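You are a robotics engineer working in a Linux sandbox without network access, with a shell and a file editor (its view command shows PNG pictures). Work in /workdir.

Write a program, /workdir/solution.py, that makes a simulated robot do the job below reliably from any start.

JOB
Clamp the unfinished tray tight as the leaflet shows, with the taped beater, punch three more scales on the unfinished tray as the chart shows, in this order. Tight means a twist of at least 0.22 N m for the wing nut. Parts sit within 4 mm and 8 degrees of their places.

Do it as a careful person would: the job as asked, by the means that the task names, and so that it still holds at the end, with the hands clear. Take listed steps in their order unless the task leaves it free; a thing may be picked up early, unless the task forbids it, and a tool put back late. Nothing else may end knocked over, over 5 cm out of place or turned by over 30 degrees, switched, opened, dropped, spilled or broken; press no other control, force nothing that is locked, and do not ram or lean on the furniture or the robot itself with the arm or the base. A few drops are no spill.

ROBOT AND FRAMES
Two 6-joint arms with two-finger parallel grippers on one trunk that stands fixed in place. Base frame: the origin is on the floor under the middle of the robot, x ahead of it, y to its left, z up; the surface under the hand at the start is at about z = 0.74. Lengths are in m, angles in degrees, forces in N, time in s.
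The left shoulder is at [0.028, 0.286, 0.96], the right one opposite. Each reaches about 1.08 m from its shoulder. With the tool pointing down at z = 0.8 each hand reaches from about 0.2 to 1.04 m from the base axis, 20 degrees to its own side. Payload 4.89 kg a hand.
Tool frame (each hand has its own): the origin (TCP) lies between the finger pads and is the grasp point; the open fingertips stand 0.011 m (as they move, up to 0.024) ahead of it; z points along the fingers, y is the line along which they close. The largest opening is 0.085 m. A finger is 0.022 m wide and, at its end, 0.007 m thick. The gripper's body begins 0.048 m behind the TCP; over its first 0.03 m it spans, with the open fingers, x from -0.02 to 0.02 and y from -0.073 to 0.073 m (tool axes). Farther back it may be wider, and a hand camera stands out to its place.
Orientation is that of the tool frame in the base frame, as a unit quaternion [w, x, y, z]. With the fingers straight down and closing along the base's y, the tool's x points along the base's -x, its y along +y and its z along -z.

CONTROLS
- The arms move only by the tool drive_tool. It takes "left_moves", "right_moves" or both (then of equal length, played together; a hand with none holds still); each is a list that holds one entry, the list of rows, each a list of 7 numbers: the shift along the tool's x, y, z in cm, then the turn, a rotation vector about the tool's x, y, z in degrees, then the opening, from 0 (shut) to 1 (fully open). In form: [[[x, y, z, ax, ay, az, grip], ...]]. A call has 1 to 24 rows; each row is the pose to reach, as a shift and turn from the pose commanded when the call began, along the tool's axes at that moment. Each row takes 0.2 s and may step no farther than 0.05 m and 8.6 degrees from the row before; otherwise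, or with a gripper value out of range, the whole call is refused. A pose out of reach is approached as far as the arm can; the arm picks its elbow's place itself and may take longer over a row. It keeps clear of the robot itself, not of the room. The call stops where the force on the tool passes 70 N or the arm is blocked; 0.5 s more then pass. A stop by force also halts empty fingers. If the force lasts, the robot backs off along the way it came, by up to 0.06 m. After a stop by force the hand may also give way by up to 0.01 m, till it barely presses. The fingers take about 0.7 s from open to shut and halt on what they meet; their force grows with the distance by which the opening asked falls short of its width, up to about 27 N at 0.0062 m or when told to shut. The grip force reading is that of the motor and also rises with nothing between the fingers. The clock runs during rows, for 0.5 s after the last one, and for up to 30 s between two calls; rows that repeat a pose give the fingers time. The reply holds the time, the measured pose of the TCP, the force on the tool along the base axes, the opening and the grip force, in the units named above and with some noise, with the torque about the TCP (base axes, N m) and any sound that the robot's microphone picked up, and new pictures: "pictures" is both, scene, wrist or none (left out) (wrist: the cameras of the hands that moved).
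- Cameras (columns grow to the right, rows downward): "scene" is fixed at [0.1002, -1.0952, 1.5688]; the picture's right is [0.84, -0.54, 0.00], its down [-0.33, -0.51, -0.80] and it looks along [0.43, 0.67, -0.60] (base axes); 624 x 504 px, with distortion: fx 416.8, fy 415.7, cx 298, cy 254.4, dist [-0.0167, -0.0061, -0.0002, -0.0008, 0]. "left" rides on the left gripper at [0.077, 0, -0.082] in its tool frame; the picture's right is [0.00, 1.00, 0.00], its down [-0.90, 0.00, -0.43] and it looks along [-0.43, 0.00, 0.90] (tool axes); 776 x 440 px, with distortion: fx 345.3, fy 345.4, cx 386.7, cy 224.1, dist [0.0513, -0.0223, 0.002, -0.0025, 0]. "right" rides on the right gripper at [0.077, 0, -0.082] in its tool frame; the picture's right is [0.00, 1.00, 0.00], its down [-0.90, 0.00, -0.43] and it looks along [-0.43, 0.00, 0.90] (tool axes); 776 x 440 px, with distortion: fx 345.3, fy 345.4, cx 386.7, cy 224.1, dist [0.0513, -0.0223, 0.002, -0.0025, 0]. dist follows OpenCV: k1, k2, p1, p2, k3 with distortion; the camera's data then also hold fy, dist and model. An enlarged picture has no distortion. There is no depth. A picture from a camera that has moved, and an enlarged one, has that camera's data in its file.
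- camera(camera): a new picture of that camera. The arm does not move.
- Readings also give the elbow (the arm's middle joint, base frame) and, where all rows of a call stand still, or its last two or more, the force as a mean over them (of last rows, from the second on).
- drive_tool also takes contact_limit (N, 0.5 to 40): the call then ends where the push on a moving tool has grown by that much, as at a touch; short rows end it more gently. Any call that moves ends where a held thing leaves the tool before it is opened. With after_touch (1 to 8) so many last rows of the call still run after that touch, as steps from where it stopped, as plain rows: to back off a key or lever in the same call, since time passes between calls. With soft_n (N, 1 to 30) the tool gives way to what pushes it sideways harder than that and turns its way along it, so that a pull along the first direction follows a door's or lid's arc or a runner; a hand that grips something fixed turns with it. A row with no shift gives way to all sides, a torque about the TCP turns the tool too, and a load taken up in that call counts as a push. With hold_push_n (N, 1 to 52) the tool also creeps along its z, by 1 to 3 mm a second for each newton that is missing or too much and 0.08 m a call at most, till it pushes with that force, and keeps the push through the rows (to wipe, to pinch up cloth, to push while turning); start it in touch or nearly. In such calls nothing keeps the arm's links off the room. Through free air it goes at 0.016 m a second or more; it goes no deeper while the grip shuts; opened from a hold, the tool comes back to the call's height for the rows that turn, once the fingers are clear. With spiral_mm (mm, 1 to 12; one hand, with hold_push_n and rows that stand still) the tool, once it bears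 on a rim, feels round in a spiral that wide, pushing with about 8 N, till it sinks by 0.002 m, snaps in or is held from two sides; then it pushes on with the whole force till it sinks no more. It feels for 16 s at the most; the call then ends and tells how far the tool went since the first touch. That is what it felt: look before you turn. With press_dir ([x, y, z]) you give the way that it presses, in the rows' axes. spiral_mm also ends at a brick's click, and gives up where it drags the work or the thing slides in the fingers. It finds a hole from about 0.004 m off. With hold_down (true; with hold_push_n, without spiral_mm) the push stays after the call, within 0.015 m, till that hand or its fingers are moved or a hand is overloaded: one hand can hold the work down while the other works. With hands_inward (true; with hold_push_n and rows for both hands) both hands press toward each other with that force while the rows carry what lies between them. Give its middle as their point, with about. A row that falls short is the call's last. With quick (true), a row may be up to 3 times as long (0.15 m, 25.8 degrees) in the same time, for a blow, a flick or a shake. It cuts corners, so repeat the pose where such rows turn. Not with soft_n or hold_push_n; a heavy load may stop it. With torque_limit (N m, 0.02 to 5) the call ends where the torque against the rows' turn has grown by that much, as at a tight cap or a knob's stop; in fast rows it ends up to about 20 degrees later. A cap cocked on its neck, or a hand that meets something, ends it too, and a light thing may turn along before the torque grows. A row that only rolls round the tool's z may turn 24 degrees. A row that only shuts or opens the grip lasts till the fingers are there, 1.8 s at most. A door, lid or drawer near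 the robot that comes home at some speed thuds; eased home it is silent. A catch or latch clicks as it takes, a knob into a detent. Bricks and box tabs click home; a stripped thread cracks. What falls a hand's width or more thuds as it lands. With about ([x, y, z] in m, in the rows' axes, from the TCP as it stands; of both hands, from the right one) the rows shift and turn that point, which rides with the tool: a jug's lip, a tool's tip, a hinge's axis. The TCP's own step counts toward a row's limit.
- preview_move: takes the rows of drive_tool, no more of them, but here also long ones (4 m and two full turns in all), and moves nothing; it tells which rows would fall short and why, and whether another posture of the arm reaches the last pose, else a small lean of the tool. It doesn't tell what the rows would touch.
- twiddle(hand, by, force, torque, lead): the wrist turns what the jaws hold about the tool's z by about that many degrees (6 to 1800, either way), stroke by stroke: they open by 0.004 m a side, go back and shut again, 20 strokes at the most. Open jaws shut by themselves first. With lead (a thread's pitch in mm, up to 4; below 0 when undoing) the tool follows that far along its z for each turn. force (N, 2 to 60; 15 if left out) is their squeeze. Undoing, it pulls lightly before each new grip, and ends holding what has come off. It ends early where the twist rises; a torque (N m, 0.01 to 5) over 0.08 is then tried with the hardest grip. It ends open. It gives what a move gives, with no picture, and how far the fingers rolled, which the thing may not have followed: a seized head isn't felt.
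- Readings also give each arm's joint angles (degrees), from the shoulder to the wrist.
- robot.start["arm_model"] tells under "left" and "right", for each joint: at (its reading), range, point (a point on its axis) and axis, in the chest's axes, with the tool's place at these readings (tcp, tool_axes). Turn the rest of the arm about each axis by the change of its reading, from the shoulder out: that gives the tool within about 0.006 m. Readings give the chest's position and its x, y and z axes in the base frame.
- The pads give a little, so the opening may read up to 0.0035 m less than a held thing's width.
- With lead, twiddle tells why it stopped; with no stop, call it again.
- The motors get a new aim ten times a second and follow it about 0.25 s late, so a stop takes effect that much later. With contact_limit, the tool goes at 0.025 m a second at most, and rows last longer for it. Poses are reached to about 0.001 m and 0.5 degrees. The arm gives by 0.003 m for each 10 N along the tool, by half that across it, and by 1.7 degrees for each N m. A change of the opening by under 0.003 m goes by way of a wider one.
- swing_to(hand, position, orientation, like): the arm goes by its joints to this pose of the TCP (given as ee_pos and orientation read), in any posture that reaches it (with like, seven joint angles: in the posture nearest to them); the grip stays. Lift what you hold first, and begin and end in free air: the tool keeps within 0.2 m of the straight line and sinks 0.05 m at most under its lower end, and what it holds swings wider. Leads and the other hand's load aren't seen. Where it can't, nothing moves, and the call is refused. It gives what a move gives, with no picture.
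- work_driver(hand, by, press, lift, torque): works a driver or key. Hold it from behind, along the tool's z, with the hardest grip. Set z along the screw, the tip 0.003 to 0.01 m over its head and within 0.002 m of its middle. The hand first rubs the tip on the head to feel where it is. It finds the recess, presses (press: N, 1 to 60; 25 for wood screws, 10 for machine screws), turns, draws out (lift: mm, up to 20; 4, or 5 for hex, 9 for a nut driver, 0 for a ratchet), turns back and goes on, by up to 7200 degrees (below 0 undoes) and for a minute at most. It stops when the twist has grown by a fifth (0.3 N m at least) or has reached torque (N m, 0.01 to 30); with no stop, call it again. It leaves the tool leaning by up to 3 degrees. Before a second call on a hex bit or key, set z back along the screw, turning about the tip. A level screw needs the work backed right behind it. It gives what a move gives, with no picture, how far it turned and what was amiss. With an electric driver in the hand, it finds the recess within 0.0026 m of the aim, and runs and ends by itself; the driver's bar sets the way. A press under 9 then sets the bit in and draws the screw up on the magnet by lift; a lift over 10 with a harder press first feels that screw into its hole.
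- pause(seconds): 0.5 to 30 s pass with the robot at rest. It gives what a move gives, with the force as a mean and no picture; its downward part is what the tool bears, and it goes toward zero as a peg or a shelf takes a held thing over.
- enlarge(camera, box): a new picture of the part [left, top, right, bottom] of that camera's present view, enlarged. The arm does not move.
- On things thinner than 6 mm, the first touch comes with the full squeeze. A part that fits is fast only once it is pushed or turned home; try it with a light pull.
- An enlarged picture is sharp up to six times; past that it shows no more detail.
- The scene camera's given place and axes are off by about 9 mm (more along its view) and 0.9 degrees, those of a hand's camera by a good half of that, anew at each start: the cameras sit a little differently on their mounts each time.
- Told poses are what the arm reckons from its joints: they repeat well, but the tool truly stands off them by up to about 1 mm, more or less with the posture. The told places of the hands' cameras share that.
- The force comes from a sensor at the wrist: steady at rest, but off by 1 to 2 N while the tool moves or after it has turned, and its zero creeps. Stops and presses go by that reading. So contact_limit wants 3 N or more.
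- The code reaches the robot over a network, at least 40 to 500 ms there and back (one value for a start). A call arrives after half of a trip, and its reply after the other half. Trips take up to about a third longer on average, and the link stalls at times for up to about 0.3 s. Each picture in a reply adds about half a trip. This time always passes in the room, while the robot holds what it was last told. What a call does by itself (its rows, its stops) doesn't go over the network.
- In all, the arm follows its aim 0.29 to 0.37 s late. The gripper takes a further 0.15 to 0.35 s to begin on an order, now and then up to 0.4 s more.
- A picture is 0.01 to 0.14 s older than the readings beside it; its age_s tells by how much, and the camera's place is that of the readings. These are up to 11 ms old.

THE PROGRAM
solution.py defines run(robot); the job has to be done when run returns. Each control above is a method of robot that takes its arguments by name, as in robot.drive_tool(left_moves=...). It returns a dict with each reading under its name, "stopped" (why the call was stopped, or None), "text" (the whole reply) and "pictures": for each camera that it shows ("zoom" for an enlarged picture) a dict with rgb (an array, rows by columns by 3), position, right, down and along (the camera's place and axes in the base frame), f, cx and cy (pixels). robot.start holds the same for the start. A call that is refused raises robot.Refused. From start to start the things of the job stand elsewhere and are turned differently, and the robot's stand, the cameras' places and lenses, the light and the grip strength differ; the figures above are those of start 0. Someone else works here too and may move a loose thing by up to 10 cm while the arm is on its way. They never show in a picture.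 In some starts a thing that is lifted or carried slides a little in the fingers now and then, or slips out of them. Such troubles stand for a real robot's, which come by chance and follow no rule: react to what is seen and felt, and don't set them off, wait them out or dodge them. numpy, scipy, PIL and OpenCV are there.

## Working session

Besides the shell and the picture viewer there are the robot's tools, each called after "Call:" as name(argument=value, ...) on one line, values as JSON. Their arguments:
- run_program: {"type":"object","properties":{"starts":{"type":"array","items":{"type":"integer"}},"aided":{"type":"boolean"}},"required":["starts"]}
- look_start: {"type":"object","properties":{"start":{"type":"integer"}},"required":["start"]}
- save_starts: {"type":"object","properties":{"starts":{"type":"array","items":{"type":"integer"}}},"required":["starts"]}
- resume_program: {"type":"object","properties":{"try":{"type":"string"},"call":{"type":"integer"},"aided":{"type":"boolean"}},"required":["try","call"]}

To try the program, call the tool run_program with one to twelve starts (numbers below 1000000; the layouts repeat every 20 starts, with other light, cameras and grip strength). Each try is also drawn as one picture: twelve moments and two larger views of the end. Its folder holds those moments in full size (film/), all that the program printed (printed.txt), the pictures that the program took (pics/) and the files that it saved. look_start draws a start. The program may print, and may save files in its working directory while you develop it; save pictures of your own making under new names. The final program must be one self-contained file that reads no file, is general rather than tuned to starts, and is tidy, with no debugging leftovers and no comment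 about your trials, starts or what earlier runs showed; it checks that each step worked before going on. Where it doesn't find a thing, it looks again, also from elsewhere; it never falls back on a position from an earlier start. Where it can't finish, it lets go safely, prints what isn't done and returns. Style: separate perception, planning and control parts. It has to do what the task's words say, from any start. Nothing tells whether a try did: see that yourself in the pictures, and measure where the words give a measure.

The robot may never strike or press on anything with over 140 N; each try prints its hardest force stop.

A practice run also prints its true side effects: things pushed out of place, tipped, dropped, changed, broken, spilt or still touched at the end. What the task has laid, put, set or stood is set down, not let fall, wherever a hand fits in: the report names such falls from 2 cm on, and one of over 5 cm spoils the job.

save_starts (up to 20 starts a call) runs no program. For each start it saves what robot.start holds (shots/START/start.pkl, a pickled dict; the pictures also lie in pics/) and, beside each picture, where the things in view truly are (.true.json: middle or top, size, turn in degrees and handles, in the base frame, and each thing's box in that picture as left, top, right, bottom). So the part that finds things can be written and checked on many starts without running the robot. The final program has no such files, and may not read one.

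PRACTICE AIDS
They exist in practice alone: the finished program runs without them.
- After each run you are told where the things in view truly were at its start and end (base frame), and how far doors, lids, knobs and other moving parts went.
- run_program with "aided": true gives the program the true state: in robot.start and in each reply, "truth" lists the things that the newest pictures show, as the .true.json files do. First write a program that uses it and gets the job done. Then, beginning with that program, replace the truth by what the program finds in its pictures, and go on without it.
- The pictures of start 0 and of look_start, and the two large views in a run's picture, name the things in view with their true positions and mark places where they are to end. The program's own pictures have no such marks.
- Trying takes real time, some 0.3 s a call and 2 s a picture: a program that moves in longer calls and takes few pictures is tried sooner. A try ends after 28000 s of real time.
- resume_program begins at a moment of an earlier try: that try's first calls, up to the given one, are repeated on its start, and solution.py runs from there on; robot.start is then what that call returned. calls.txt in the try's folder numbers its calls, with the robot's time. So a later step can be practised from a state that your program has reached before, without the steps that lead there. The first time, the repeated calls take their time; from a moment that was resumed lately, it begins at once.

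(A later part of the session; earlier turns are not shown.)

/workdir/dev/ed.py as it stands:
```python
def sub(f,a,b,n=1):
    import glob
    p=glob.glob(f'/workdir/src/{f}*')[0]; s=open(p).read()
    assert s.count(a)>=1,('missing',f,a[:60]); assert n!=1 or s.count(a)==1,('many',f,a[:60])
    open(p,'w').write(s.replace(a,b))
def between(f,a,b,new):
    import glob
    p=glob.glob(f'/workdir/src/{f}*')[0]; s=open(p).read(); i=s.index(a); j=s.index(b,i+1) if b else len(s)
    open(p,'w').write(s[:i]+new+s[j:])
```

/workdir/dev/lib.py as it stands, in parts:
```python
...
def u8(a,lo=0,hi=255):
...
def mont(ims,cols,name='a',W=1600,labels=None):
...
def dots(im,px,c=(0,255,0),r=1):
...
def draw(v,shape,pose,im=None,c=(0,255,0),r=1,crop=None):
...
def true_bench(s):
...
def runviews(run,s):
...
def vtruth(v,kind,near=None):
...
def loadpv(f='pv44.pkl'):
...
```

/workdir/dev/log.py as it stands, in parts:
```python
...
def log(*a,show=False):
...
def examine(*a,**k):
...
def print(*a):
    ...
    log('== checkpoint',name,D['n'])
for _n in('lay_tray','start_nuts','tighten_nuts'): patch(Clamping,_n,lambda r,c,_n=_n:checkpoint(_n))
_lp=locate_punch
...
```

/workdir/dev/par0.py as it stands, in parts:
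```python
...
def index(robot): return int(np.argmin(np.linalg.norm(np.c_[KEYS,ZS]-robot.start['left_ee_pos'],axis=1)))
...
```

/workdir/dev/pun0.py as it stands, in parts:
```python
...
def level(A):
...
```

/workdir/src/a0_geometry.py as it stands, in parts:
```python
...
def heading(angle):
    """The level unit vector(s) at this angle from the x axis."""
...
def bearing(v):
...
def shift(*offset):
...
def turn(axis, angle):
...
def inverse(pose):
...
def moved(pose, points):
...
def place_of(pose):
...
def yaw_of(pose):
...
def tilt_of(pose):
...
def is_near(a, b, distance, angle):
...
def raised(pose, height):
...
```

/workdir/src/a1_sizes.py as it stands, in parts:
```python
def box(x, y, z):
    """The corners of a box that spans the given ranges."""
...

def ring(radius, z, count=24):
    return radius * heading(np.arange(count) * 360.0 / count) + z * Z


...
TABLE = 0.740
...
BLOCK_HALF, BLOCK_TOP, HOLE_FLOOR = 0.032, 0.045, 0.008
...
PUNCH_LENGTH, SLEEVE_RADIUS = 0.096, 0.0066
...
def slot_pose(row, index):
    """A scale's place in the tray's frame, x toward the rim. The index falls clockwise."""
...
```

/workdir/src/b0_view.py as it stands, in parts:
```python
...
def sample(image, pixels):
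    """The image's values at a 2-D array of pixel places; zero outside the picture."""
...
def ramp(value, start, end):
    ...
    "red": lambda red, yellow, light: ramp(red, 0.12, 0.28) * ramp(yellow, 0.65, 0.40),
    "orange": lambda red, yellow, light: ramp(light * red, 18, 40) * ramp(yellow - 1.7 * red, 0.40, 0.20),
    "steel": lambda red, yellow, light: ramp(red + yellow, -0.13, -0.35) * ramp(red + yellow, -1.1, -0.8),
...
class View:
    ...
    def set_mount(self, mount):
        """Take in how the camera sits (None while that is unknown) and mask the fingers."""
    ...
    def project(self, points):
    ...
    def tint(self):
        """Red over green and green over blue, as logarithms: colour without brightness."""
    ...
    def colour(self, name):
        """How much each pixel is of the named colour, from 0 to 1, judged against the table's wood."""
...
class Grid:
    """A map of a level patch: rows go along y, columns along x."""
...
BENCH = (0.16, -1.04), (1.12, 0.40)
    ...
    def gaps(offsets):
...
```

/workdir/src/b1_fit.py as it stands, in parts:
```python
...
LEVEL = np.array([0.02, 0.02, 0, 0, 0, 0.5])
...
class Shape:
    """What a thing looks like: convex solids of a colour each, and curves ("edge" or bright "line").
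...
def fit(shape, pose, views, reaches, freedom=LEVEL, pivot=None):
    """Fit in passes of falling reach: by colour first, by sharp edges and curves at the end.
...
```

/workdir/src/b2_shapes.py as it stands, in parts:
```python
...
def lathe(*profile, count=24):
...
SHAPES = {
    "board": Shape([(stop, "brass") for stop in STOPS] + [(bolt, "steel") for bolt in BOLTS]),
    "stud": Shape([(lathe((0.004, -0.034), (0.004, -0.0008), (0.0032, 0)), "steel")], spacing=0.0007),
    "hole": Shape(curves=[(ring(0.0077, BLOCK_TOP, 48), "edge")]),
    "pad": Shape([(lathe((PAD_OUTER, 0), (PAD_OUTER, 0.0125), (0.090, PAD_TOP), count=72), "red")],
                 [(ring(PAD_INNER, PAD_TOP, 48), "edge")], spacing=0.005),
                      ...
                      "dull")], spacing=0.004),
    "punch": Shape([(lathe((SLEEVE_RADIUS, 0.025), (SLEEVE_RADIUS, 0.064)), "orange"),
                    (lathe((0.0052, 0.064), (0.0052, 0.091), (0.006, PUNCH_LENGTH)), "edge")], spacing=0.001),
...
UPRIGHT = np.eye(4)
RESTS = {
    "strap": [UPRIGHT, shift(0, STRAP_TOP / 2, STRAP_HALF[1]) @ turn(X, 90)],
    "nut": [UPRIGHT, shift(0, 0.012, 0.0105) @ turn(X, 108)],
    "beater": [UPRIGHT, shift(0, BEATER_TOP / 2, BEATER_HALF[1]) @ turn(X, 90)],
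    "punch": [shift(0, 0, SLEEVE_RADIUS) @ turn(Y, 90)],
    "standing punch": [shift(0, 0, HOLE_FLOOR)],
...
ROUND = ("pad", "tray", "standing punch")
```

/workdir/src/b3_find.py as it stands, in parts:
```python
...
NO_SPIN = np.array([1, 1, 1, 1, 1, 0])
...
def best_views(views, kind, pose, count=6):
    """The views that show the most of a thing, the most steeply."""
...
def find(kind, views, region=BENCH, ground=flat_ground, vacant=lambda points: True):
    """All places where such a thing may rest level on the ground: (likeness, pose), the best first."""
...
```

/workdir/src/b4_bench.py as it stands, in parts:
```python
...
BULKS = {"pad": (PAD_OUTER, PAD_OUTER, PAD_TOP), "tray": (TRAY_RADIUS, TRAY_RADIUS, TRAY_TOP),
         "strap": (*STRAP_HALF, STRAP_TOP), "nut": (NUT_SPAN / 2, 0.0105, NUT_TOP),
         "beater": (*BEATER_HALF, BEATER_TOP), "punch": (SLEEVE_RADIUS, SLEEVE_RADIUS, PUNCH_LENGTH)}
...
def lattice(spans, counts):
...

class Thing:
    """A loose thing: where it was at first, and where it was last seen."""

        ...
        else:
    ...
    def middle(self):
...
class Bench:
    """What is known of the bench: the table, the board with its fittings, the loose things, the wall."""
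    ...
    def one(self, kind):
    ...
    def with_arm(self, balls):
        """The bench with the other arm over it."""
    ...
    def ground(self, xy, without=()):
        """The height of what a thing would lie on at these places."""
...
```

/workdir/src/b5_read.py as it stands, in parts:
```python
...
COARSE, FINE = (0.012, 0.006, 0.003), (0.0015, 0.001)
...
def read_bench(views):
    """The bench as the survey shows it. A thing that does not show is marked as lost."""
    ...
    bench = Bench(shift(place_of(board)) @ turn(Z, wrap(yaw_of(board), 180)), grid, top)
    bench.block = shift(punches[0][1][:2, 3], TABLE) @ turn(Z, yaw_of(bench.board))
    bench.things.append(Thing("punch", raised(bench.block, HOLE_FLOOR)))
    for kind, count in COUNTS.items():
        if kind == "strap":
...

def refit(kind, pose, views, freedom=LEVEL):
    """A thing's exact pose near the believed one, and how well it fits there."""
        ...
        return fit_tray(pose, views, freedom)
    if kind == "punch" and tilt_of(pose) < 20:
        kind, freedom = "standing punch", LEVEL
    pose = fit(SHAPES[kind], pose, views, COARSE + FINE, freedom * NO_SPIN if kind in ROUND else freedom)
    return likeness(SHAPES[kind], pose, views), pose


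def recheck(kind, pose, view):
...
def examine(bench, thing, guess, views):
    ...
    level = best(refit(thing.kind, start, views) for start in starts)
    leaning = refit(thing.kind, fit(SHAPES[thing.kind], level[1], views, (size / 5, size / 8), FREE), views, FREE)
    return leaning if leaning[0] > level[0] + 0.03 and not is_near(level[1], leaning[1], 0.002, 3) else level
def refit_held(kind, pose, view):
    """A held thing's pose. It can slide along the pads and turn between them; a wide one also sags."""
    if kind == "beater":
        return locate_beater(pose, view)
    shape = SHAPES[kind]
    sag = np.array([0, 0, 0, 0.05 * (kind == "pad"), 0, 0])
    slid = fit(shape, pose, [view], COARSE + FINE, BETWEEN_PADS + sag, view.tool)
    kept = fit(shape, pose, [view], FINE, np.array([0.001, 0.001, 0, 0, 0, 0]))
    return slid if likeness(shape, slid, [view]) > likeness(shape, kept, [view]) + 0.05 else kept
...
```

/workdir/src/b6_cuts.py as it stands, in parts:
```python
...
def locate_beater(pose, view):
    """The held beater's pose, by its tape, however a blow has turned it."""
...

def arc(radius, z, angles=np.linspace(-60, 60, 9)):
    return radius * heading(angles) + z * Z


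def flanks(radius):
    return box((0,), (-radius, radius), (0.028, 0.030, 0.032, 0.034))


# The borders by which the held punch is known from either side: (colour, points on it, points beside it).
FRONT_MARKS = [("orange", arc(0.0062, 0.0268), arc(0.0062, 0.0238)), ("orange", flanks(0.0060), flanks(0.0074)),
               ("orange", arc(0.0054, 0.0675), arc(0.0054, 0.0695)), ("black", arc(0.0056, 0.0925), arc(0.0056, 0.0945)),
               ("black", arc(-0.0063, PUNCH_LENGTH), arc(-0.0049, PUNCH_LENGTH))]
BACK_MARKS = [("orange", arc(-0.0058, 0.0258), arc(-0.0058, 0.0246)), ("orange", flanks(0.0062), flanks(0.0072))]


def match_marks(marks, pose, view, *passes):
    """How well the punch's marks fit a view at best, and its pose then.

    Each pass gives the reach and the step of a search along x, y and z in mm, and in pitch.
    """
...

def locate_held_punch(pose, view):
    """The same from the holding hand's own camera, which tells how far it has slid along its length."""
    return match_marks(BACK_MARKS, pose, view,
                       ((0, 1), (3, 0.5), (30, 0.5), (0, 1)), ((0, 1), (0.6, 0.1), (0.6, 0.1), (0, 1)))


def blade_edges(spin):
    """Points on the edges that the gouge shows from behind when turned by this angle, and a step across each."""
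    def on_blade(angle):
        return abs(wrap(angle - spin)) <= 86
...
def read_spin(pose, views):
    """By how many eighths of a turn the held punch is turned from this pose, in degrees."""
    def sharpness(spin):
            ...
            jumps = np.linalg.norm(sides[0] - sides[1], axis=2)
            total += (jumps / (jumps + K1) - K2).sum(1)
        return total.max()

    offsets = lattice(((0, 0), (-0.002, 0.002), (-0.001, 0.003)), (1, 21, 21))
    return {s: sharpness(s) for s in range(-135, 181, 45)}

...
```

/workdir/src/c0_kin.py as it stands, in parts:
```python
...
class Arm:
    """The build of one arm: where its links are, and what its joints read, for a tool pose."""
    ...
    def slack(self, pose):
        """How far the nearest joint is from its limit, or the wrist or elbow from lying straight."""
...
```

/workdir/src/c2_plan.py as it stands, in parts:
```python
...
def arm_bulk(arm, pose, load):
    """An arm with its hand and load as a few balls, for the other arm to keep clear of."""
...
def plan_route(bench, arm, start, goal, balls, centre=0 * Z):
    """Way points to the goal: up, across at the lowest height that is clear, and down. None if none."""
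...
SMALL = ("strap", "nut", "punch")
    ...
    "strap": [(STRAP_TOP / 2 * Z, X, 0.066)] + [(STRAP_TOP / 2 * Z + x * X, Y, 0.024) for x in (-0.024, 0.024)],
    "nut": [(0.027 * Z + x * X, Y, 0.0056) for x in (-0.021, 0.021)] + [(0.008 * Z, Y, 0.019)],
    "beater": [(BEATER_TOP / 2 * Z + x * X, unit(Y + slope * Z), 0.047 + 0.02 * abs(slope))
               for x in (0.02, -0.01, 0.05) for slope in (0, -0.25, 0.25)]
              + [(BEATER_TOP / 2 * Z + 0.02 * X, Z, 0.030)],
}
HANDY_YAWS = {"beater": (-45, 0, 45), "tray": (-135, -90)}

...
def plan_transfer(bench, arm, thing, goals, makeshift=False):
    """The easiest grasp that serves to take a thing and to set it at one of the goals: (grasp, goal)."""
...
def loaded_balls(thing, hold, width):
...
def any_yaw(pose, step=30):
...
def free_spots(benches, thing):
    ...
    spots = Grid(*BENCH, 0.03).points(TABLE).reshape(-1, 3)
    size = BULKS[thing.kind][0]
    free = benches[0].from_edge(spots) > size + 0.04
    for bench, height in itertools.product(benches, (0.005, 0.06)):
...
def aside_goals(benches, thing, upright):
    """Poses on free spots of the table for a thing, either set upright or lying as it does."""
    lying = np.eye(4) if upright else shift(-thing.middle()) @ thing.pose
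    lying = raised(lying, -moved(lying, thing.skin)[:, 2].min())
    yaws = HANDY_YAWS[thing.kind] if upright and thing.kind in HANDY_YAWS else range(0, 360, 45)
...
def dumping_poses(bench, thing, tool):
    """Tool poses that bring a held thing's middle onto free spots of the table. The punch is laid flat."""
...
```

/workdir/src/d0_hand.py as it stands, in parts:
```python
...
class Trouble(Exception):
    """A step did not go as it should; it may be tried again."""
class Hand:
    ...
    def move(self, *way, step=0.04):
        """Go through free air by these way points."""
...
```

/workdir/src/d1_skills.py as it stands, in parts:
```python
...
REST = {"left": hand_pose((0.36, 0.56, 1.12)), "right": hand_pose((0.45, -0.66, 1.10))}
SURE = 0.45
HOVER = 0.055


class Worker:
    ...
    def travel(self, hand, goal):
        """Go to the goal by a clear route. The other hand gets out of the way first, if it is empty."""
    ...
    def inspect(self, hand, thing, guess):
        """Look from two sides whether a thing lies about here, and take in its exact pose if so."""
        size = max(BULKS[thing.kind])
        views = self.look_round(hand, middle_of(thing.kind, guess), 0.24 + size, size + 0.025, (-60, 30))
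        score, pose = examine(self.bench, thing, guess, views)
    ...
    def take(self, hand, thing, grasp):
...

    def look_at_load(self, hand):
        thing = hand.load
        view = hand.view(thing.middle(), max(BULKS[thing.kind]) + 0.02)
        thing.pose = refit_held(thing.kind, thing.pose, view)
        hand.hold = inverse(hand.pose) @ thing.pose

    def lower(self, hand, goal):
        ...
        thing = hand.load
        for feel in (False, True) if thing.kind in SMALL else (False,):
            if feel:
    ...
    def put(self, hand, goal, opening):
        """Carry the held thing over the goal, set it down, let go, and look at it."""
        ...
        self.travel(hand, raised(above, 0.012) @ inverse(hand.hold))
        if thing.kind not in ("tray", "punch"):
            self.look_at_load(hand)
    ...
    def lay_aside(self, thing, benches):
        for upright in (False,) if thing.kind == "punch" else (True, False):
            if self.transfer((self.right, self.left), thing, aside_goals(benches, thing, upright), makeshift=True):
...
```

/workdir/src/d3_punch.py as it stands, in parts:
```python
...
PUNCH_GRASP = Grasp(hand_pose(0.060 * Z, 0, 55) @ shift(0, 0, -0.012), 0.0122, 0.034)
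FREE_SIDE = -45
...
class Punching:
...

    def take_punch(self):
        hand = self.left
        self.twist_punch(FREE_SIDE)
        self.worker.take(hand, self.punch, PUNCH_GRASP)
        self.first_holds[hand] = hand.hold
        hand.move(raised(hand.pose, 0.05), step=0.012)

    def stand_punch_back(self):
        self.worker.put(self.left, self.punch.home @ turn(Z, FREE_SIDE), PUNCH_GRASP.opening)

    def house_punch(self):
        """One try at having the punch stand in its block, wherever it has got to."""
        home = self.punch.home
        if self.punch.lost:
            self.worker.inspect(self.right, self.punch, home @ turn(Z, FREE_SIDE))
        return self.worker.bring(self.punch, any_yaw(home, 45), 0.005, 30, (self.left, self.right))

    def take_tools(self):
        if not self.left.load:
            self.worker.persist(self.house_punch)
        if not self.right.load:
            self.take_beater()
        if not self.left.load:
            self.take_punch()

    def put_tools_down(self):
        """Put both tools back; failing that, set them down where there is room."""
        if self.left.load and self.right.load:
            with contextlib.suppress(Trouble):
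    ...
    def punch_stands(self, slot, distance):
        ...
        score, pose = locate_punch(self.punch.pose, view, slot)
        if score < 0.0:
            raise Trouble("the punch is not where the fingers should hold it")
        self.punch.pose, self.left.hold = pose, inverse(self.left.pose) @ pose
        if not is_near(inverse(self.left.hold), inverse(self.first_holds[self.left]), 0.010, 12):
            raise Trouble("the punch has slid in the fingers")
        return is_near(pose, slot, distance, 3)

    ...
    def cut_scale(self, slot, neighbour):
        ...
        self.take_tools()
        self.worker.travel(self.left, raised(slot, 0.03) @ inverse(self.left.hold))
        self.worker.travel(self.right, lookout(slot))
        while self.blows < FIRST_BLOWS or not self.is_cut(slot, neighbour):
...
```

View /workdir/view/a.png

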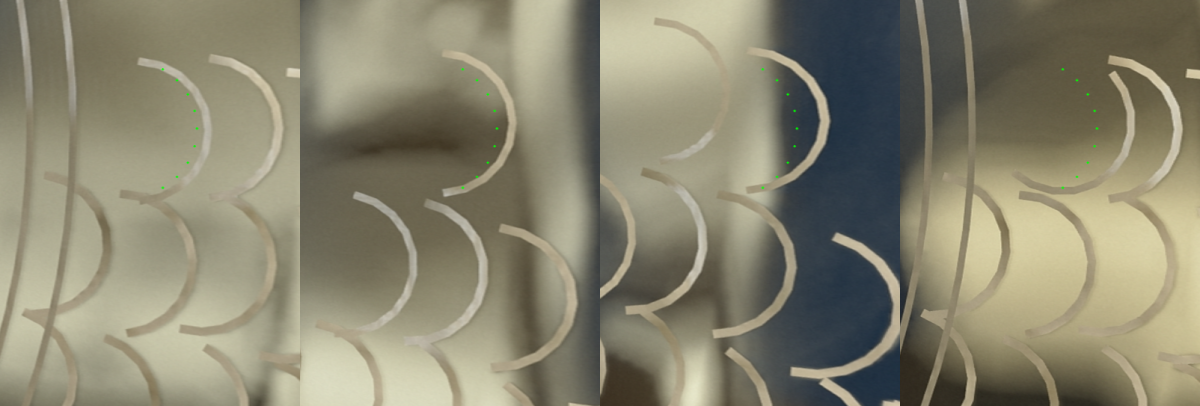

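```bash
cd /workdir/dev; export OMP_NUM_THREADS=1; grep -n '"hole"\|standing punch\|is_standing' ../src/*.py | cut -c1-150; cat > e.py <<'E'
from ed import *
sub('a1','''def ring(radius, z, count=24):
    return radius * heading(np.arange(count) * 360.0 / count) + z * Z
''','''def arc(radius, z, angles=np.linspace(-60, 60, 9)):
    return radius * heading(angles) + z * Z


def ring(radius, z, count=24):
    return arc(radius, z, np.arange(count) * 360.0 / count)
''')
between('b6','def arc(','def match_marks','''def flanks(radius):
    return box((0,), (-radius, radius), (0.028, 0.030, 0.032, 0.034))


# The borders by which the held punch is known from either side: (colour, points on it, points beside it).
FRONT_MARKS = [("orange", arc(0.0054, 0.0268), arc(0.0054, 0.0238)),
               ("orange", flanks(0.0060), flanks(0.0074)),
               ("orange", arc(0.0052, 0.0675), arc(0.0052, 0.0695)),
               ("black", arc(0.0056, 0.0925), arc(0.0056, 0.0945)),
               ("black", arc(-0.0063, PUNCH_LENGTH), arc(-0.0049, PUNCH_LENGTH))]
BACK_MARKS = [("orange", arc(-0.0058, 0.0253), arc(-0.0058, 0.0241)),
              ("orange", flanks(0.0062), flanks(0.0072))]


''')
between('b6','def locate_held_punch','def blade_edges','''def locate_held_punch(pose, view):
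    """The punch's pose as the holding hand's own camera sees it; None unless its blade points that way."""
    score, pose = match_marks(BACK_MARKS, pose, view,
                              ((0, 1), (3, 0.5), (30, 0.5), (0, 1)), ((0, 1), (0.6, 0.1), (0.6, 0.1), (0, 1)))
    collar, blade = (sample(view.rgb, view.project(moved(pose, arc(-0.005, z)))[None]).mean() for z in (0.0237, 0.018))
    return pose if score > 0.3 and blade > 1.4 * collar else None


''')
sub('b6','(jumps + K1) - K2','(jumps + 0.2) - 0.3')
sub('b6','return {s: sharpness(s) for s in range(-135, 181, 45)}','return max(range(-135, 181, 45), key=sharpness)')
sub('b6','"""By how many eighths of a turn the held punch is turned from this pose, in degrees."""','"""By what angle the held punch is turned from this pose. Its eight flats square it in the fingers."""')
between('b2','    "punch": Shape(','}\n\nUPRIGHT','''    "punch": Shape([(lathe((0.0058, 0.025), (0.0068, 0.027), (SLEEVE_RADIUS, 0.065), (0.0058, 0.0685)), "orange"),
                    (lathe((0.0055, 0.0685), (0.0055, 0.093)), "black")], spacing=0.001),
    "standing punch": Shape([(lathe((SLEEVE_RADIUS, 0.037), (SLEEVE_RADIUS, 0.060)), "orange")],
                            spacing=0.001),
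''')
sub('b2','''    "hole": Shape(curves=[(ring(0.0077, BLOCK_TOP, 48), "edge")]),\n''','')
sub('b5','''    if kind == "punch" and tilt_of(pose) < 20:
        kind, freedom = "standing punch", LEVEL
    pose = fit(SHAPES[kind], pose, views, COARSE + FINE, freedom * NO_SPIN if kind in ROUND else freedom)
''','''    if kind == "punch" and tilt_of(pose) < 20:
        return sleeve_shows(pose, views), pose
    pose = fit(SHAPES[kind], pose, views, COARSE + FINE, freedom * NO_SPIN if kind in ROUND else freedom)
    if kind == "punch":
        pose = pose @ turn(Z, bearing(-pose[2, :3]))
''')
sub('b5','def refit(kind','''def sleeve_shows(pose, views):
    """How clearly the sleeve of a punch that stands in its hole shows there."""
    sleeve = moved(pose, lattice(((-0.002, 0.002), (-0.002, 0.002), (0.038, 0.050)), (3, 3, 5)))
    return float(np.mean([sample(view.colour("orange"), view.project(sleeve)[None]) for view in views]))


def refit(kind''')
sub('b5','''        return locate_beater(pose, view)
''','''        return locate_beater(pose, view)
    if kind == "punch":
        seen = locate_held_punch(pose, view)
        return None if seen is None else pose @ shift(Z * place_of(inverse(pose) @ seen))
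''')
sub('d1','''        view = hand.view(thing.middle(), max(BULKS[thing.kind]) + 0.02)
        thing.pose = refit_held(thing.kind, thing.pose, view)
        hand.hold = inverse(hand.pose) @ thing.pose
''','''        if thing.kind == "punch":
            view = hand.view(moved(thing.pose, 0.018 * Z), 0.032)
        else:
            view = hand.view(thing.middle(), max(BULKS[thing.kind]) + 0.02)
        pose = refit_held(thing.kind, thing.pose, view)
        if pose is None:
            raise Trouble(f"the {thing.kind} is not held as it should be")
        thing.pose, hand.hold = pose, inverse(hand.pose) @ pose
        return view
''')
sub('d1','''    def look_at_load(self, hand):
''','''    def look_at_load(self, hand):
        """See how the held thing sits in the fingers. Gives the view."""
''')
sub('d1','for feel in (False, True) if thing.kind in SMALL else (False,):','for feel in range(FEELS.get(thing.kind, 0) + 1):')
sub('d1','HOVER = 0.055\n','HOVER = 0.055\nFEELS = {"strap": 1, "nut": 1, "punch": 3}\n')
sub('d1','if thing.kind not in ("tray", "punch"):','if thing.kind != "tray":')
sub('c2','    size = BULKS[thing.kind][0]\n','    size = max(BULKS[thing.kind])\n')
sub('c2','''HANDY_YAWS = {"beater": (-45, 0, 45), "tray": (-135, -90)}''','''HANDY_YAWS = {"beater": (-45, 0, 45), "tray": (-135, -90), "punch": (150, 180, 210)}''')
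sub('c2','''(0.008 * Z, Y, 0.019)],
''','''(0.008 * Z, Y, 0.019)],
    "punch": [(z * Z, Y, 0.0122) for z in (0.032, 0.045, 0.072, 0.085)],
''')
sub('c2','''    lying = np.eye(4) if upright else shift(-thing.middle()) @ thing.pose
''','''    lying = RESTS.get(thing.kind, [UPRIGHT])[0] if upright else thing.pose
    lying = shift(-moved(lying, thing.skin).mean(0)) @ lying
''')
sub('c2','either set upright or lying as it does','either set right or lying as it does')
sub('d1','for upright in (False,) if thing.kind == "punch" else (True, False):','for upright in (True, False):')
between('d3','    def take_punch','    def house_punch','''    def take_punch(self):
        """Take the punch with its round side away from the hand; if it faces another way, turn it again."""
        hand = self.left
        for _ in range(4):
            self.twist_punch(FREE_SIDE)
            self.worker.take(hand, self.punch, PUNCH_GRASP)
            views = []
            for lift in (0.055, 0.045):
                hand.move(raised(hand.pose, lift), step=0.012)
                views.insert(0, self.worker.look_at_load(hand))
            spin = read_spin(self.punch.pose, views)
            self.first_holds[hand] = inverse(PUNCH_GRASP.pose) @ turn(Z, spin)
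            hand.hold = hand.hold @ turn(Z, spin)
            if not spin:
                return
            self.stand_punch_back()
        raise Trouble("the punch does not come to face the right way")

    def check_punch_grip(self):
        if not is_near(inverse(self.left.hold), inverse(self.first_holds[self.left]), 0.010, 12):
            raise Trouble("the punch has slid in the fingers")

    def stand_punch_back(self):
        self.check_punch_grip()
        yaw = FREE_SIDE + yaw_of(PUNCH_GRASP.pose @ self.left.hold)
        self.worker.put(self.left, self.punch.home @ turn(Z, yaw), PUNCH_GRASP.opening)

''')
sub('d3','''        if not is_near(inverse(self.left.hold), inverse(self.first_holds[self.left]), 0.010, 12):
            raise Trouble("the punch has slid in the fingers")
        return is_near''','''        self.check_punch_grip()
        return is_near''')
sub('d3','score < 0.0:','score < 0.35:')
sub('d3','''        self.worker.travel(self.left, raised(slot, 0.03) @ inverse(self.left.hold))
''','''        self.worker.travel(self.left, raised(slot, 0.04) @ inverse(self.left.hold))
        self.worker.look_at_load(self.left)
        self.check_punch_grip()
''')
sub('b6','''lattice(((0, 0), (-0.002, 0.002), (-0.001, 0.003)), (1, 21, 21))
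''','''lattice(((0, 0), (-0.002, 0.002), (-0.0015, 0.0025)), (1, 21, 21))
    pose = locate_held_punch(pose, views[0])
''')
E
python e.py; cat > t15.py <<'E'
from lib import *
A=loadpv()
for k,v in A.items():
    p=[p for n,p in v.things if n=='punch'][0]
    if 'spin' in v.extra:
        q=locate_held_punch(p,v); c,b=(sample(v.rgb, v.project(moved(q, arc(-0.005, z)))[None]).mean() for z in (0.0237, 0.018)); print(f'{b/c:.1f}',read_spin(p,[v]),end='; ')
del A
import re
K={}
for s in [0,1,2,4,5,6,7,9,11,13,14,15]:
    V=runviews(44,s); log=open(f'../runs/044_start{s}/log.txt').read(); o=[]
    for n in re.findall(r'confirm (\d+) punch',log):
        v=V[int(n)]; p=[p for n,p in v.things if n=='punch'][0]
        if tilt_of(p)<20:
            t=[t for t in v.truth if 'punch' in t['name']]; o.append(f"{sleeve_shows(p,[v]):.2f}"+('' if t and t[0]['tilt']<6 else '!'))
    sv=list(V.values())[:10]; m={v.side:v for v in list(V.values())[10:]}
    st=pickle.load(open(f'../runs/044_start{s}/states.pkl','rb'))
    if st:
        H=list(st.values())[0]['hands']
        for v in sv: v.wood=H[v.side]['wood']; v.set_mount(H[v.side]['mount'])
        f=find('standing punch',sv); t=vtruth(sv[-1],'punch'); o+=['| survey',[round(a,2) for a,_ in f[:3]],(1000*(f[0][1][:2,3]-t['centre'][:2])).round(1)]
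    print('\n',s,*o,end='')
    for n,v in V.items():
        t=[t for t in v.truth if 'punch' in t['name']]
        if t and 60<t[0]['tilt']<120 and v.opening>.02: v.rgb=v.rgb.astype(np.uint8); v.maps={}; K[s,n]=v.__dict__
pickle.dump(K,open('lp44.pkl','wb')); print(len(K))
E
python t15.py
```

```text
../src/b2_shapes.py:33:    "hole": Shape(curves=[(ring(0.0077, BLOCK_TOP, 48), "edge")]),
../src/b2_shapes.py:50:    "standing punch": Shape([(lathe((SLEEVE_RADIUS, 0.037), (SLEEVE_RADIUS, 0.060)), "orange")],
../src/b2_shapes.py:60:    "standing punch": [shift(0, 0, HOLE_FLOOR)],
../src/b2_shapes.py:62:ROUND = ("pad", "tray", "standing punch")
../src/b4_bench.py:36:    def is_standing(self):
../src/b5_read.py:25:    boards, punches = find("board", views), find("standing punch", views)
../src/b5_read.py:66:        kind, freedom = "standing punch", LEVEL
../src/c2_plan.py:223:    tips = [turn(tool[:3, 1], angle) for angle in ((90, -90) if thing.is_standing() else (0,))]
../src/d1_skills.py:155:        if thing.kind in SMALL and tilt_of(hand.pose) < 175 and not thing.is_standing():
2.1 45; 3.1 45; Traceback (most recent call last):
  File "/workdir/dev/t15.py", line 6, in <module>
    q=locate_held_punch(p,v); c,b=(sample(v.rgb, v.project(moved(q, arc(-0.005, z)))[None]).mean() for z in (0.0237, 0.018)); print(f'{b/c:.1f}',read_spin(p,[v]),end='; ')
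                              ^^^
  File "/workdir/dev/t15.py", line 6, in <genexpr>
    q=locate_held_punch(p,v); c,b=(sample(v.rgb, v.project(moved(q, arc(-0.005, z)))[None]).mean() for z in (0.0237, 0.018)); print(f'{b/c:.1f}',read_spin(p,[v]),end='; ')
                                                           ~~~~~^^^^^^^^^^^^^^^^^^^
  File "/workdir/src/a0_geometry.py", line 68, in moved
    return np.asarray(points, float) @ pose[:3, :3].T + pose[:3, 3]
                                       ~~~~^^^^^^^^
TypeError: 'NoneType' object is not subscriptable
```

```bash
cd /workdir/dev; export OMP_NUM_THREADS=1; cat > t16.py <<'E'
from lib import *
A=loadpv()
for k,v in A.items():
    p=[p for n,p in v.things if n=='punch'][0]
    if 'spin' in v.extra:
        sc,q=match_marks(BACK_MARKS, p, v,((0, 1), (3, 0.5), (30, 0.5), (0, 1)), ((0, 1), (0.6, 0.1), (0.6, 0.1), (0, 1)))
        print(k,f'{sc:.2f}',[int(sample(v.rgb, v.project(moved(q, arc(-0.005, z)))[None]).mean()) for z in (.028,.0245,.024,0.0235,.023,.022,.02, 0.018)])
E
python t16.py
```

```text
(0, 41) 0.76 [82, 37, 31, 32, 31, 79, 100, 68]
(0, 43) 0.82 [74, 35, 26, 26, 26, 81, 85, 80]
(2, 51) 0.61 [79, 74, 62, 63, 48, 90, 82, 81]
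(2, 53) 0.61 [84, 58, 44, 45, 45, 92, 102, 102]
(5, 50) 0.61 [67, 34, 23, 24, 23, 60, 86, 89]
(5, 52) 0.68 [74, 45, 26, 25, 26, 75, 95, 95]
(6, 51) 0.63 [82, 26, 22, 24, 24, 64, 77, 89]
(6, 53) 0.60 [87, 23, 23, 22, 23, 78, 90, 104]
(7, 52) 0.69 [56, 31, 19, 19, 19, 65, 73, 73]
(7, 54) 0.71 [57, 34, 19, 18, 19, 62, 72, 71]
(11, 50) 0.73 [69, 34, 25, 25, 25, 66, 67, 73]
(11, 52) 0.75 [74, 42, 24, 24, 24, 72, 78, 72]
(13, 52) 0.69 [60, 43, 25, 25, 25, 71, 78, 80]
(13, 54) 0.73 [69, 68, 29, 29, 28, 93, 97, 93]
```

```bash
cd /workdir/dev; export OMP_NUM_THREADS=1; sed -i 's/(0.0237, 0.018)/(0.023, 0.019)/; s/blade > 1.4 \*/blade > 1.3 */' ../src/b6_cuts.py t15.py; python t15.py
```

```text
2.9 45; 3.0 45; 1.7 -90; 2.3 -90; 3.7 135; 3.6 135; 3.4 -90; 4.0 -90; 3.8 180; 3.8 180; 3.0 -45; 3.4 -45; 3.2 -135; 3.4 -135; 
 0 0.90 | survey [0.59, 0.32, 0.24] [-0.9 -1.1]
 1 1.00 | survey [0.73, 0.33, 0.16] [-2.8  0.1]
 2 0.80 0.45 0.53 0.57 0.83 | survey [0.51, 0.16, 0.09] [-0.4  1.2]
 4 0.11 0.59 0.97 | survey [0.59, 0.28, 0.16] [-3.2 -2.3]
 5 1.00 0.50 0.47 0.94 0.70 | survey [0.78, 0.08] [-0.9  0.5]
 6 0.98 0.13 0.08 0.98 0.71 | survey [0.71, 0.2, 0.19] [-1.5  0.2]
 7 1.00 0.59 0.52 1.00 0.84 | survey [0.71, 0.32, 0.29] [ 0.  -0.1]
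 9 0.99 1.00 | survey [0.73, 0.08, 0.05] [-1.4 -0.5]
 11 0.96 0.90 0.98 0.97 1.00 0.98 0.95 0.99 1.00 | survey [0.74, 0.25, 0.15] [-0.5  0.2]
 13 1.00 0.53 0.44 0.87 0.46 0.61 | survey [0.69, 0.36, 0.31] [-1.9  1.2]
 14 0.89 0.85 | survey [0.75, 0.33, 0.28] [-1.1 -0.1]
 15 0.85 0.95 0.96! 0.87! 0.92! | survey [0.53, 0.11, 0.1] [-0.2  0.7]345
```

```bash
cd /workdir/dev; export OMP_NUM_THREADS=1; cat > t16.py <<'E'
from lib import *
import re
K={}; ims=[]; L=[]
for s in [0,1,2,4,5,6,7,9,11,13,14,15]:
    V=runviews(44,s); log=open(f'../runs/044_start{s}/log.txt').read()
    for n in re.findall(r'confirm (\d+) punch',log):
        v=V[int(n)]; p=[p for n,p in v.things if n=='punch'][0]
        if tilt_of(p)<20:
            sc=sleeve_shows(p,[v])
            if sc<.5 or (s==1):
                px=v.project(moved(p, lattice(((-0.002, 0.002), (-0.002, 0.002), (0.038, 0.050)), (3, 3, 5))))
                ims+=[np.vstack([dots(u8(v.rgb),px)[110:330,280:500],u8(v.colour('orange'),0,1)[110:330,280:500]])]; L.append((s,n,round(sc,2)))
                print(s,n,sample(v.rgb,px[None]).mean(1),sample((v.tint()-v.wood).astype('f4'),px[None]).mean(1))
            v.rgb=v.rgb.astype(np.uint8); v.maps={}; K[s,int(n)]=v.__dict__
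pickle.dump(K,open('sp44.pkl','wb'))
mont(ims,8,labels=L)
E
python t16.py
```

```text
1 36 [[173.9318  72.6762  19.1225]] [[0.5102 0.7753]]
2 46 [[157.6481  80.2305  28.5875]] [[0.4314 0.7534]]
4 36 [[41.6301 23.4969 10.7726]] [[0.2327 0.215 ]]
5 45 [[141.7499  58.9547   7.7354]] [[0.5836 1.2901]]
5 61 [[139.148   57.7375   7.4597]] [[0.5847 1.2846]]
6 46 [[167.2106  74.6937   8.8691]] [[0.5638 1.443 ]]
6 60 [[149.557   66.034    6.6527]] [[0.5685 1.4985]]
13 330 [[121.0705  48.7375   4.9371]] [[0.6178 1.3658]]
13 407 [[112.7947  45.3985   4.5212]] [[0.6128 1.3326]]
```

View /workdir/view/a.png

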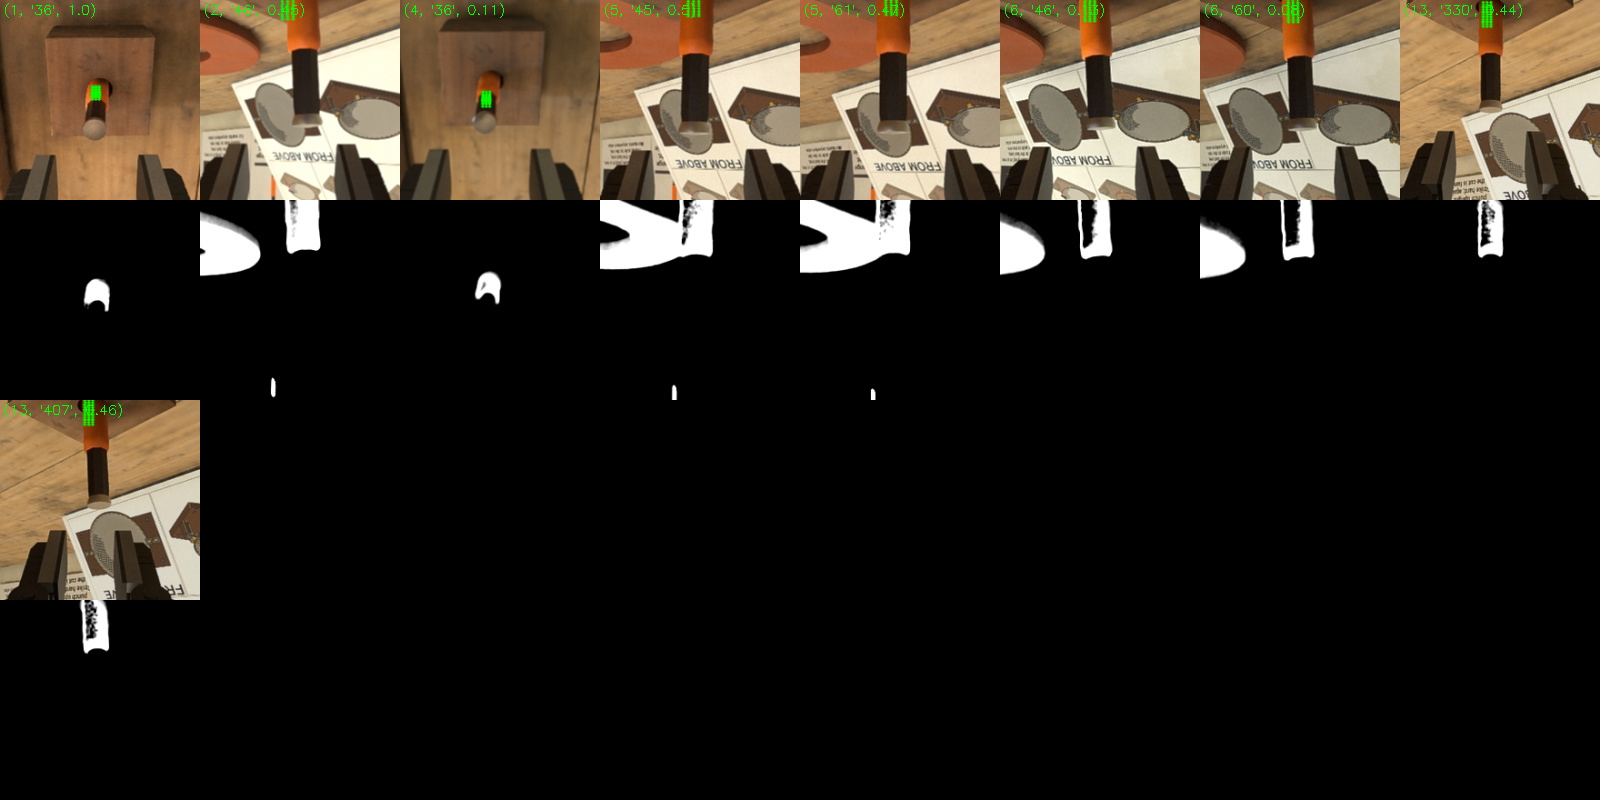

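```bash
cd /workdir/dev; export OMP_NUM_THREADS=1; cat > e.py <<'E'
from ed import *
sub('b0','''ramp(light * red, 18, 40) * ramp(yellow - 1.7 * red, 0.40, 0.20),''','''ramp(light * red, 18, 40) * ramp(yellow.clip(max=0.9) - 1.7 * red, 0.4, 0.2),''')
sub('b2','''    "pad": Shape(''','''    "block": Shape([(box(*[(-BLOCK_HALF, BLOCK_HALF)] * 2, (BLOCK_TOP,)), "edge")]),
    "pad": Shape(''')
sub('b5','''    bench.block = shift(punches[0][1][:2, 3], TABLE) @ turn(Z, yaw_of(bench.board))
''','''    block = shift(punches[0][1][:2, 3], TABLE) @ turn(Z, yaw_of(bench.board))
    bench.block = fit(SHAPES["block"], block, best_views(views, "block", block), (0.005, 0.003, *FINE))
''')
between('b5','def sleeve_shows','def refit(kind','''def sleeve_shows(pose, view):
    """How clearly the sleeve of a punch that stands in its hole shows there, however it leans."""
    facing = shift(place_of(pose)) @ turn(Z, bearing(place_of(view.pose) - place_of(pose)))
    sleeve = moved(facing, box((0.006,), (-0.003, 0, 0.003), (0.044, 0.052, 0.060)))
    return float(sample(view.colour("orange"), view.project(sleeve + ring(0.001, 0, 6)[:, None])).mean(1).max())


''')
sub('b5','return sleeve_shows(pose, views), pose','return min(sleeve_shows(pose, view) for view in views), pose')
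E
python e.py; cat >> lib.py <<'E'
def survey_views(run,s):
    V=runviews(run,s); sv=list(V.values())[:10]; st=pickle.load(open(f'/workdir/runs/{run:03d}_start{s}/states.pkl','rb'))
    ms={}
    for n,e in pickle.load(open(f'/workdir/runs/{run:03d}_start{s}/views.pkl','rb')).items():
        if e['args'][2] is not None: ms.setdefault(e['side'],e['args'][2:])
    sv=[v for v in sv if v.side in ms]
    for v in sv: v.wood=ms[v.side][1]; v.set_mount(ms[v.side][0])
    return sv,st,V
E
cat > t16.py <<'E'
from lib import *
print([round(sleeve_shows([p for n,p in v.things if n=='punch'][0],v),2) for v in loadpv('sp44.pkl').values()])
for s in [0,1,2,4,5,6,7,9,11,13,14,15]:
    sv,st,V=survey_views(44,s); b=read_bench(sv); B=list(st.values())[0]['bench']['board'] if st else b.board
    print(s,(1000*(b.block-B)[:2,3]).round(1),round(yaw_of(b.block),1),[round(a,2) for a,_ in find('standing punch',sv)[:3]])
E
python t16.py
```

```text
[1.0, 1.0, 0.99, 0.67, 0.73, 0.87, 1.0, 0.51, 0.56, 1.0, 1.0, 1.0, 1.0, 1.0, 1.0, 1.0, 1.0, 1.0, 1.0, 1.0, 0.93, 1.0, 1.0, 0.99, 1.0, 1.0, 1.0, 1.0, 1.0, 1.0, 1.0, 1.0, 1.0, 1.0, 1.0, 1.0, 0.97, 1.0, 1.0, 1.0, 1.0, 0.95, 1.0, 1.0, 1.0, 1.0, 1.0, 1.0, 1.0]
0 [185.1 160. ] -0.1 [0.59, 0.32, 0.25]
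1 [183.8 160.2] 0.0 [0.74, 0.28, 0.16]
2 [184.8 160.2] -0.1 [0.51, 0.16]
4 [183.2 158.9] -0.1 [0.59, 0.29, 0.16]
5 [185.2 160.4] -0.0 [0.78]
6 [185.1 160.2] 0.0 [0.72, 0.2, 0.2]
7 [185.4 160.4] -0.2 [0.72, 0.32, 0.3]
9 [184.8 159.6] -0.2 [0.73, 0.08]
11 [185.  160.4] -0.1 [0.74, 0.25, 0.15]
13 [184.6 160.6] -0.1 [0.69, 0.36, 0.31]
14 [184.7 160. ] 0.0 [0.76, 0.33, 0.28]
15 [184.7 160.6] -0.3 [0.54, 0.08, 0.06]
```

```bash
cd /workdir/dev; export OMP_NUM_THREADS=1; cat > e.py <<'E'
from ed import *
sub('b5','''    leaning = refit(thing.kind, fit(''','''    if is_standing(thing.kind, level[1]):
        return level
    leaning = refit(thing.kind, fit(''')
sub('b5','''    if kind == "punch" and tilt_of(pose) < 20:
''','''    if is_standing(kind, pose):
''')
sub('b4','''
    def is_standing(self):
        return self.kind == "punch" and tilt_of(self.pose) < 20
''','')
sub('b4','class Thing:','''def is_standing(kind, pose):
    return kind == "punch" and tilt_of(pose) < 30


class Thing:''')
sub('c2','thing.is_standing()','is_standing(thing.kind, thing.pose)')
sub('d1','thing.is_standing()','is_standing(thing.kind, thing.pose)')
E
python e.py; cat > t16.py <<'E'
from lib import *
import re
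A=loadpv('lp44.pkl'); ims=[];L=[]
for s in sorted({k[0] for k in A}):
    log=open(f'../runs/044_start{s}/log.txt').read(); ns=[n for a,n in A if a==s]; done=set()
    b,_=true_bench(s); st=pickle.load(open(f'../runs/044_start{s}/states.pkl','rb'))
    if st:
        b.things=[Thing(t['kind'],t['pose']) for t in st['tighten_nuts']['bench']['things']]
    th=b.one('punch'); th.lost=True
    for n in map(int,re.findall(r'inspect (\d+) punch',log)):
        if n not in ns or ns.index(n)==0: continue
        vs=[A[s,ns[ns.index(n)-1]],A[s,n]]; t=vtruth(vs[1],'punch'); c=np.array(t['centre'])
        px=vs[1].project(c)
        if tuple(c.round(2)) in done or abs(px-[388,220]).max()>60: continue
        done.add(tuple(c.round(2))); t0=time.time()
        g=shift(c[:2],c[2]-.0066)@turn(Z,77)@shift(-.048,0,0)@RESTS['punch'][0]
        sc,q=examine(b,th,g,vs); print(s,n,f'{sc:.2f}',(1000*(moved(q,.048*Z)-c)).round(1),round(tilt_of(q)),t['tilt'],(c-place_of(b.board)).round(3),f'{time.time()-t0:.1f}s')
        ims.append(draw(vs[1],SHAPES['punch'],q,r=.5,crop=2.2)); L.append((s,n,round(sc,2)))
mont(ims,8,labels=L)
E
python t16.py
```

```text
0 320 0.80 [0.8 1.9 0.6] 90 90 [0.275 0.176 0.006] 0.5s
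2 467 0.74 [-1.4  0.7  0.6] 90 90 [ 0.232 -0.211  0.006] 0.5s
4 436 0.72 [ 0.3 -0.8  0.6] 90 90 [0.239 0.006 0.006] 0.5s
4 505 0.74 [-4.3 -1.1  0.6] 90 90 [ 0.253 -0.109  0.006] 0.5s
5 399 0.54 [0.4 1.5 0.6] 90 90 [-0.037 -0.044  0.061] 0.4s
9 485 0.74 [-1.7  1.4  0.6] 90 90 [0.176 0.259 0.006] 0.3s
13 539 0.76 [ 1.4  1.6 -0.4] 90 90 [0.283 0.172 0.007] 0.3s
15 387 0.71 [-1.3  1.8  3. ] 93 90 [0.208 0.264 0.006] 0.3s
```

View /workdir/view/a.png

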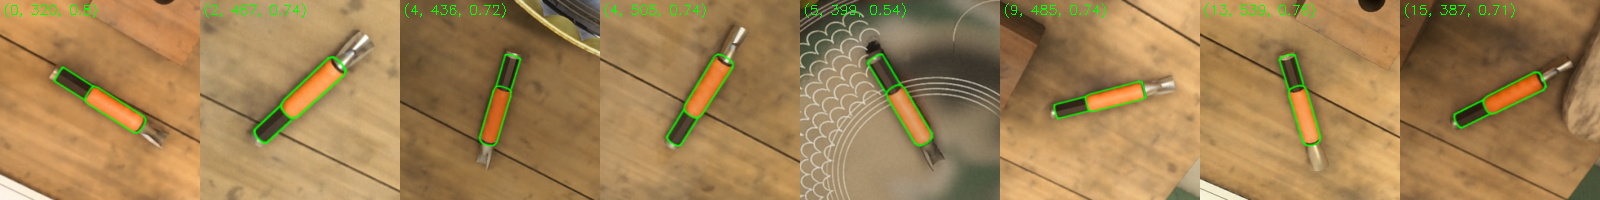

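```bash
cd /workdir/dev; export OMP_NUM_THREADS=1; cat >> lib.py <<'E'
def state_bench(run,s,name='tighten_nuts'):
    d=dict(pickle.load(open(f'/workdir/runs/{run:03d}_start{s}/states.pkl','rb'))[name]['bench']); b=Bench(d['board'],Grid(*BENCH,.005),d.pop('inland'))
    T=d.pop('things'); b.__dict__.update(d)
    for t in T: b.things.append(Thing(t['kind'],t['pose'])); b.things[-1].home=t['home']
    return b
def arms(s):
    st=pickle.load(open(f'/workdir/shots/{s%20}/start.pkl','rb')); return Arm('left',st),Arm('right',st)
E
cat > t17.py <<'E'
from lib import *
rng=np.random.default_rng(int(sys.argv[1]))
for s in map(int,sys.argv[2:]):
    b=state_bench(44,s); L,R=arms(s); th=b.one('punch'); home=th.home
    sc={L:b.with_arm(arm_bulk(R,REST['right'],None)),R:b.with_arm(arm_bulk(L,REST['left'],None))}
    # dumping
    for nm,p in(('block',raised(home,.02)@turn(Z,FREE_SIDE)),('tray',b.one('tray').pose@slot_pose(2,-8))):
        th.pose=p; th.held=True; tool=p@PUNCH_GRASP.pose; r=None; t0=time.time()
        for g in dumping_poses(b,th,tool):
            if L.slack(g)>0 and plan_route(sc[L],L,tool,raised(g,.108),loaded_balls(th,inverse(PUNCH_GRASP.pose),.012),place_of(inverse(PUNCH_GRASP.pose))): r=g; break
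        print(s,'dump',nm,None if r is None else (r-b.board)[:2,3].round(2),f'{time.time()-t0:.0f}s',end='; '); th.held=False
    print()
    n=0
    while n<10:
        c=(home if n%2 else b.one('tray').pose@slot_pose(2,-8))[:2,3]+rng.normal(0,.07,2); th.held=True
        z=float(b.ground(c[None])[0]); p=shift(c,z)@turn(Z,rng.uniform(0,360))@shift(-.048,0,0)@RESTS['punch'][0]
        ok=b.gaps(moved(p,lattice(((0,0),(0,0),(0,.096)),(1,1,9)))).min()>.005; th.held=False
        if not ok: continue
        n+=1; th.pose=p; o=[]; t0=time.time()
        for step in range(3):
            r=next((a for a in(L,R) if plan_transfer(sc[a],a,th,any_yaw(home,45))),None)
            if r: o.append('HOME '+'LR'[r is R]); break
            r=next(((a,pl) for up in(True,False) for a in(R,L) for pl in [plan_transfer(sc[a],a,th,aside_goals([b],th,up),True)] if pl),None)
            if not r: o.append('STUCK'); break
            th.pose=r[1][1]; o.append('aside '+'LR'[r[0] is R]+f'{r[1][0].cost}')
        if len(o)>2 or 'HOME' not in o[-1] or time.time()-t0>12: print('  ',(c-b.board[:2,3]).round(3),round(z,3),round(bearing(p[:3,2])),*o,f'{time.time()-t0:.0f}s')
        else: print('  ok',*o,end='')
    print()
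E
(python t17.py 1 2 6 7 > o1.txt & python t17.py 2 9 11 14 > o2.txt; wait); cat o1.txt o2.txt
```

```text
2 dump block None 0s; 2 dump tray None 0s; 
  ok HOME L   [0.133 0.149] 0.74 109 STUCK 8s
  ok HOME L   [0.13  0.142] 0.74 -90 STUCK 8s
  ok aside R0 HOME R  ok HOME L  ok HOME L  ok aside R7 HOME R  ok HOME L  ok aside R5 HOME R
6 dump block [-0.05 -0.34] 0s; 6 dump tray [ 0.07 -0.36] 0s; 
  ok HOME L  ok HOME L  ok aside R15 HOME L  ok aside R15 HOME L  ok HOME L   [0.137 0.17 ] 0.74 -85 STUCK 7s
  ok HOME L  ok HOME L   [-0.234 -0.023] 0.74 132 STUCK 7s
  ok aside R5 HOME R
7 dump block [ 0.02 -0.34] 0s; 7 dump tray None 0s; 
  ok HOME L  ok HOME L  ok aside R0 HOME R   [0.197 0.043] 0.74 -10 STUCK 14s
  ok aside R5 HOME R  ok aside R0 HOME R   [-0.17  -0.054] 0.74 10 STUCK 9s
   [0.188 0.047] 0.74 -158 STUCK 8s
  ok HOME L  ok HOME L
9 dump block None 0s; 9 dump tray None 0s; 
  ok HOME L  ok aside R7 HOME R  ok HOME L   [0.243 0.169] 0.74 -115 STUCK 6s
  ok HOME L  ok HOME L  ok HOME L   [0.085 0.17 ] 0.77 -59 STUCK 7s
  ok HOME L   [0.057 0.152] 0.77 -60 STUCK 8s

11 dump block None 0s; 11 dump tray None 0s; 
  ok aside R7 HOME R  ok aside R0 HOME R  ok aside R5 HOME R  ok aside R0 HOME R   [-0.194 -0.007] 0.74 19 STUCK 6s
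  ok aside R7 HOME R  ok aside R0 HOME R   [0.128 0.147] 0.74 -94 STUCK 7s
  ok HOME L   [0.047 0.169] 0.77 40 STUCK 13s

14 dump block None 0s; 14 dump tray None 0s; 
  ok HOME L  ok HOME L   [-0.18  -0.208] 0.74 -118 aside R0 aside R0 HOME R 8s
  ok aside R0 HOME R   [ 0.036 -0.161] 0.77 -4 STUCK 4s
  ok HOME L  ok aside R7 HOME R  ok aside R0 HOME R   [-0.063 -0.171] 0.77 -124 STUCK 6s
   [0.094 0.134] 0.77 116 STUCK 6s
```

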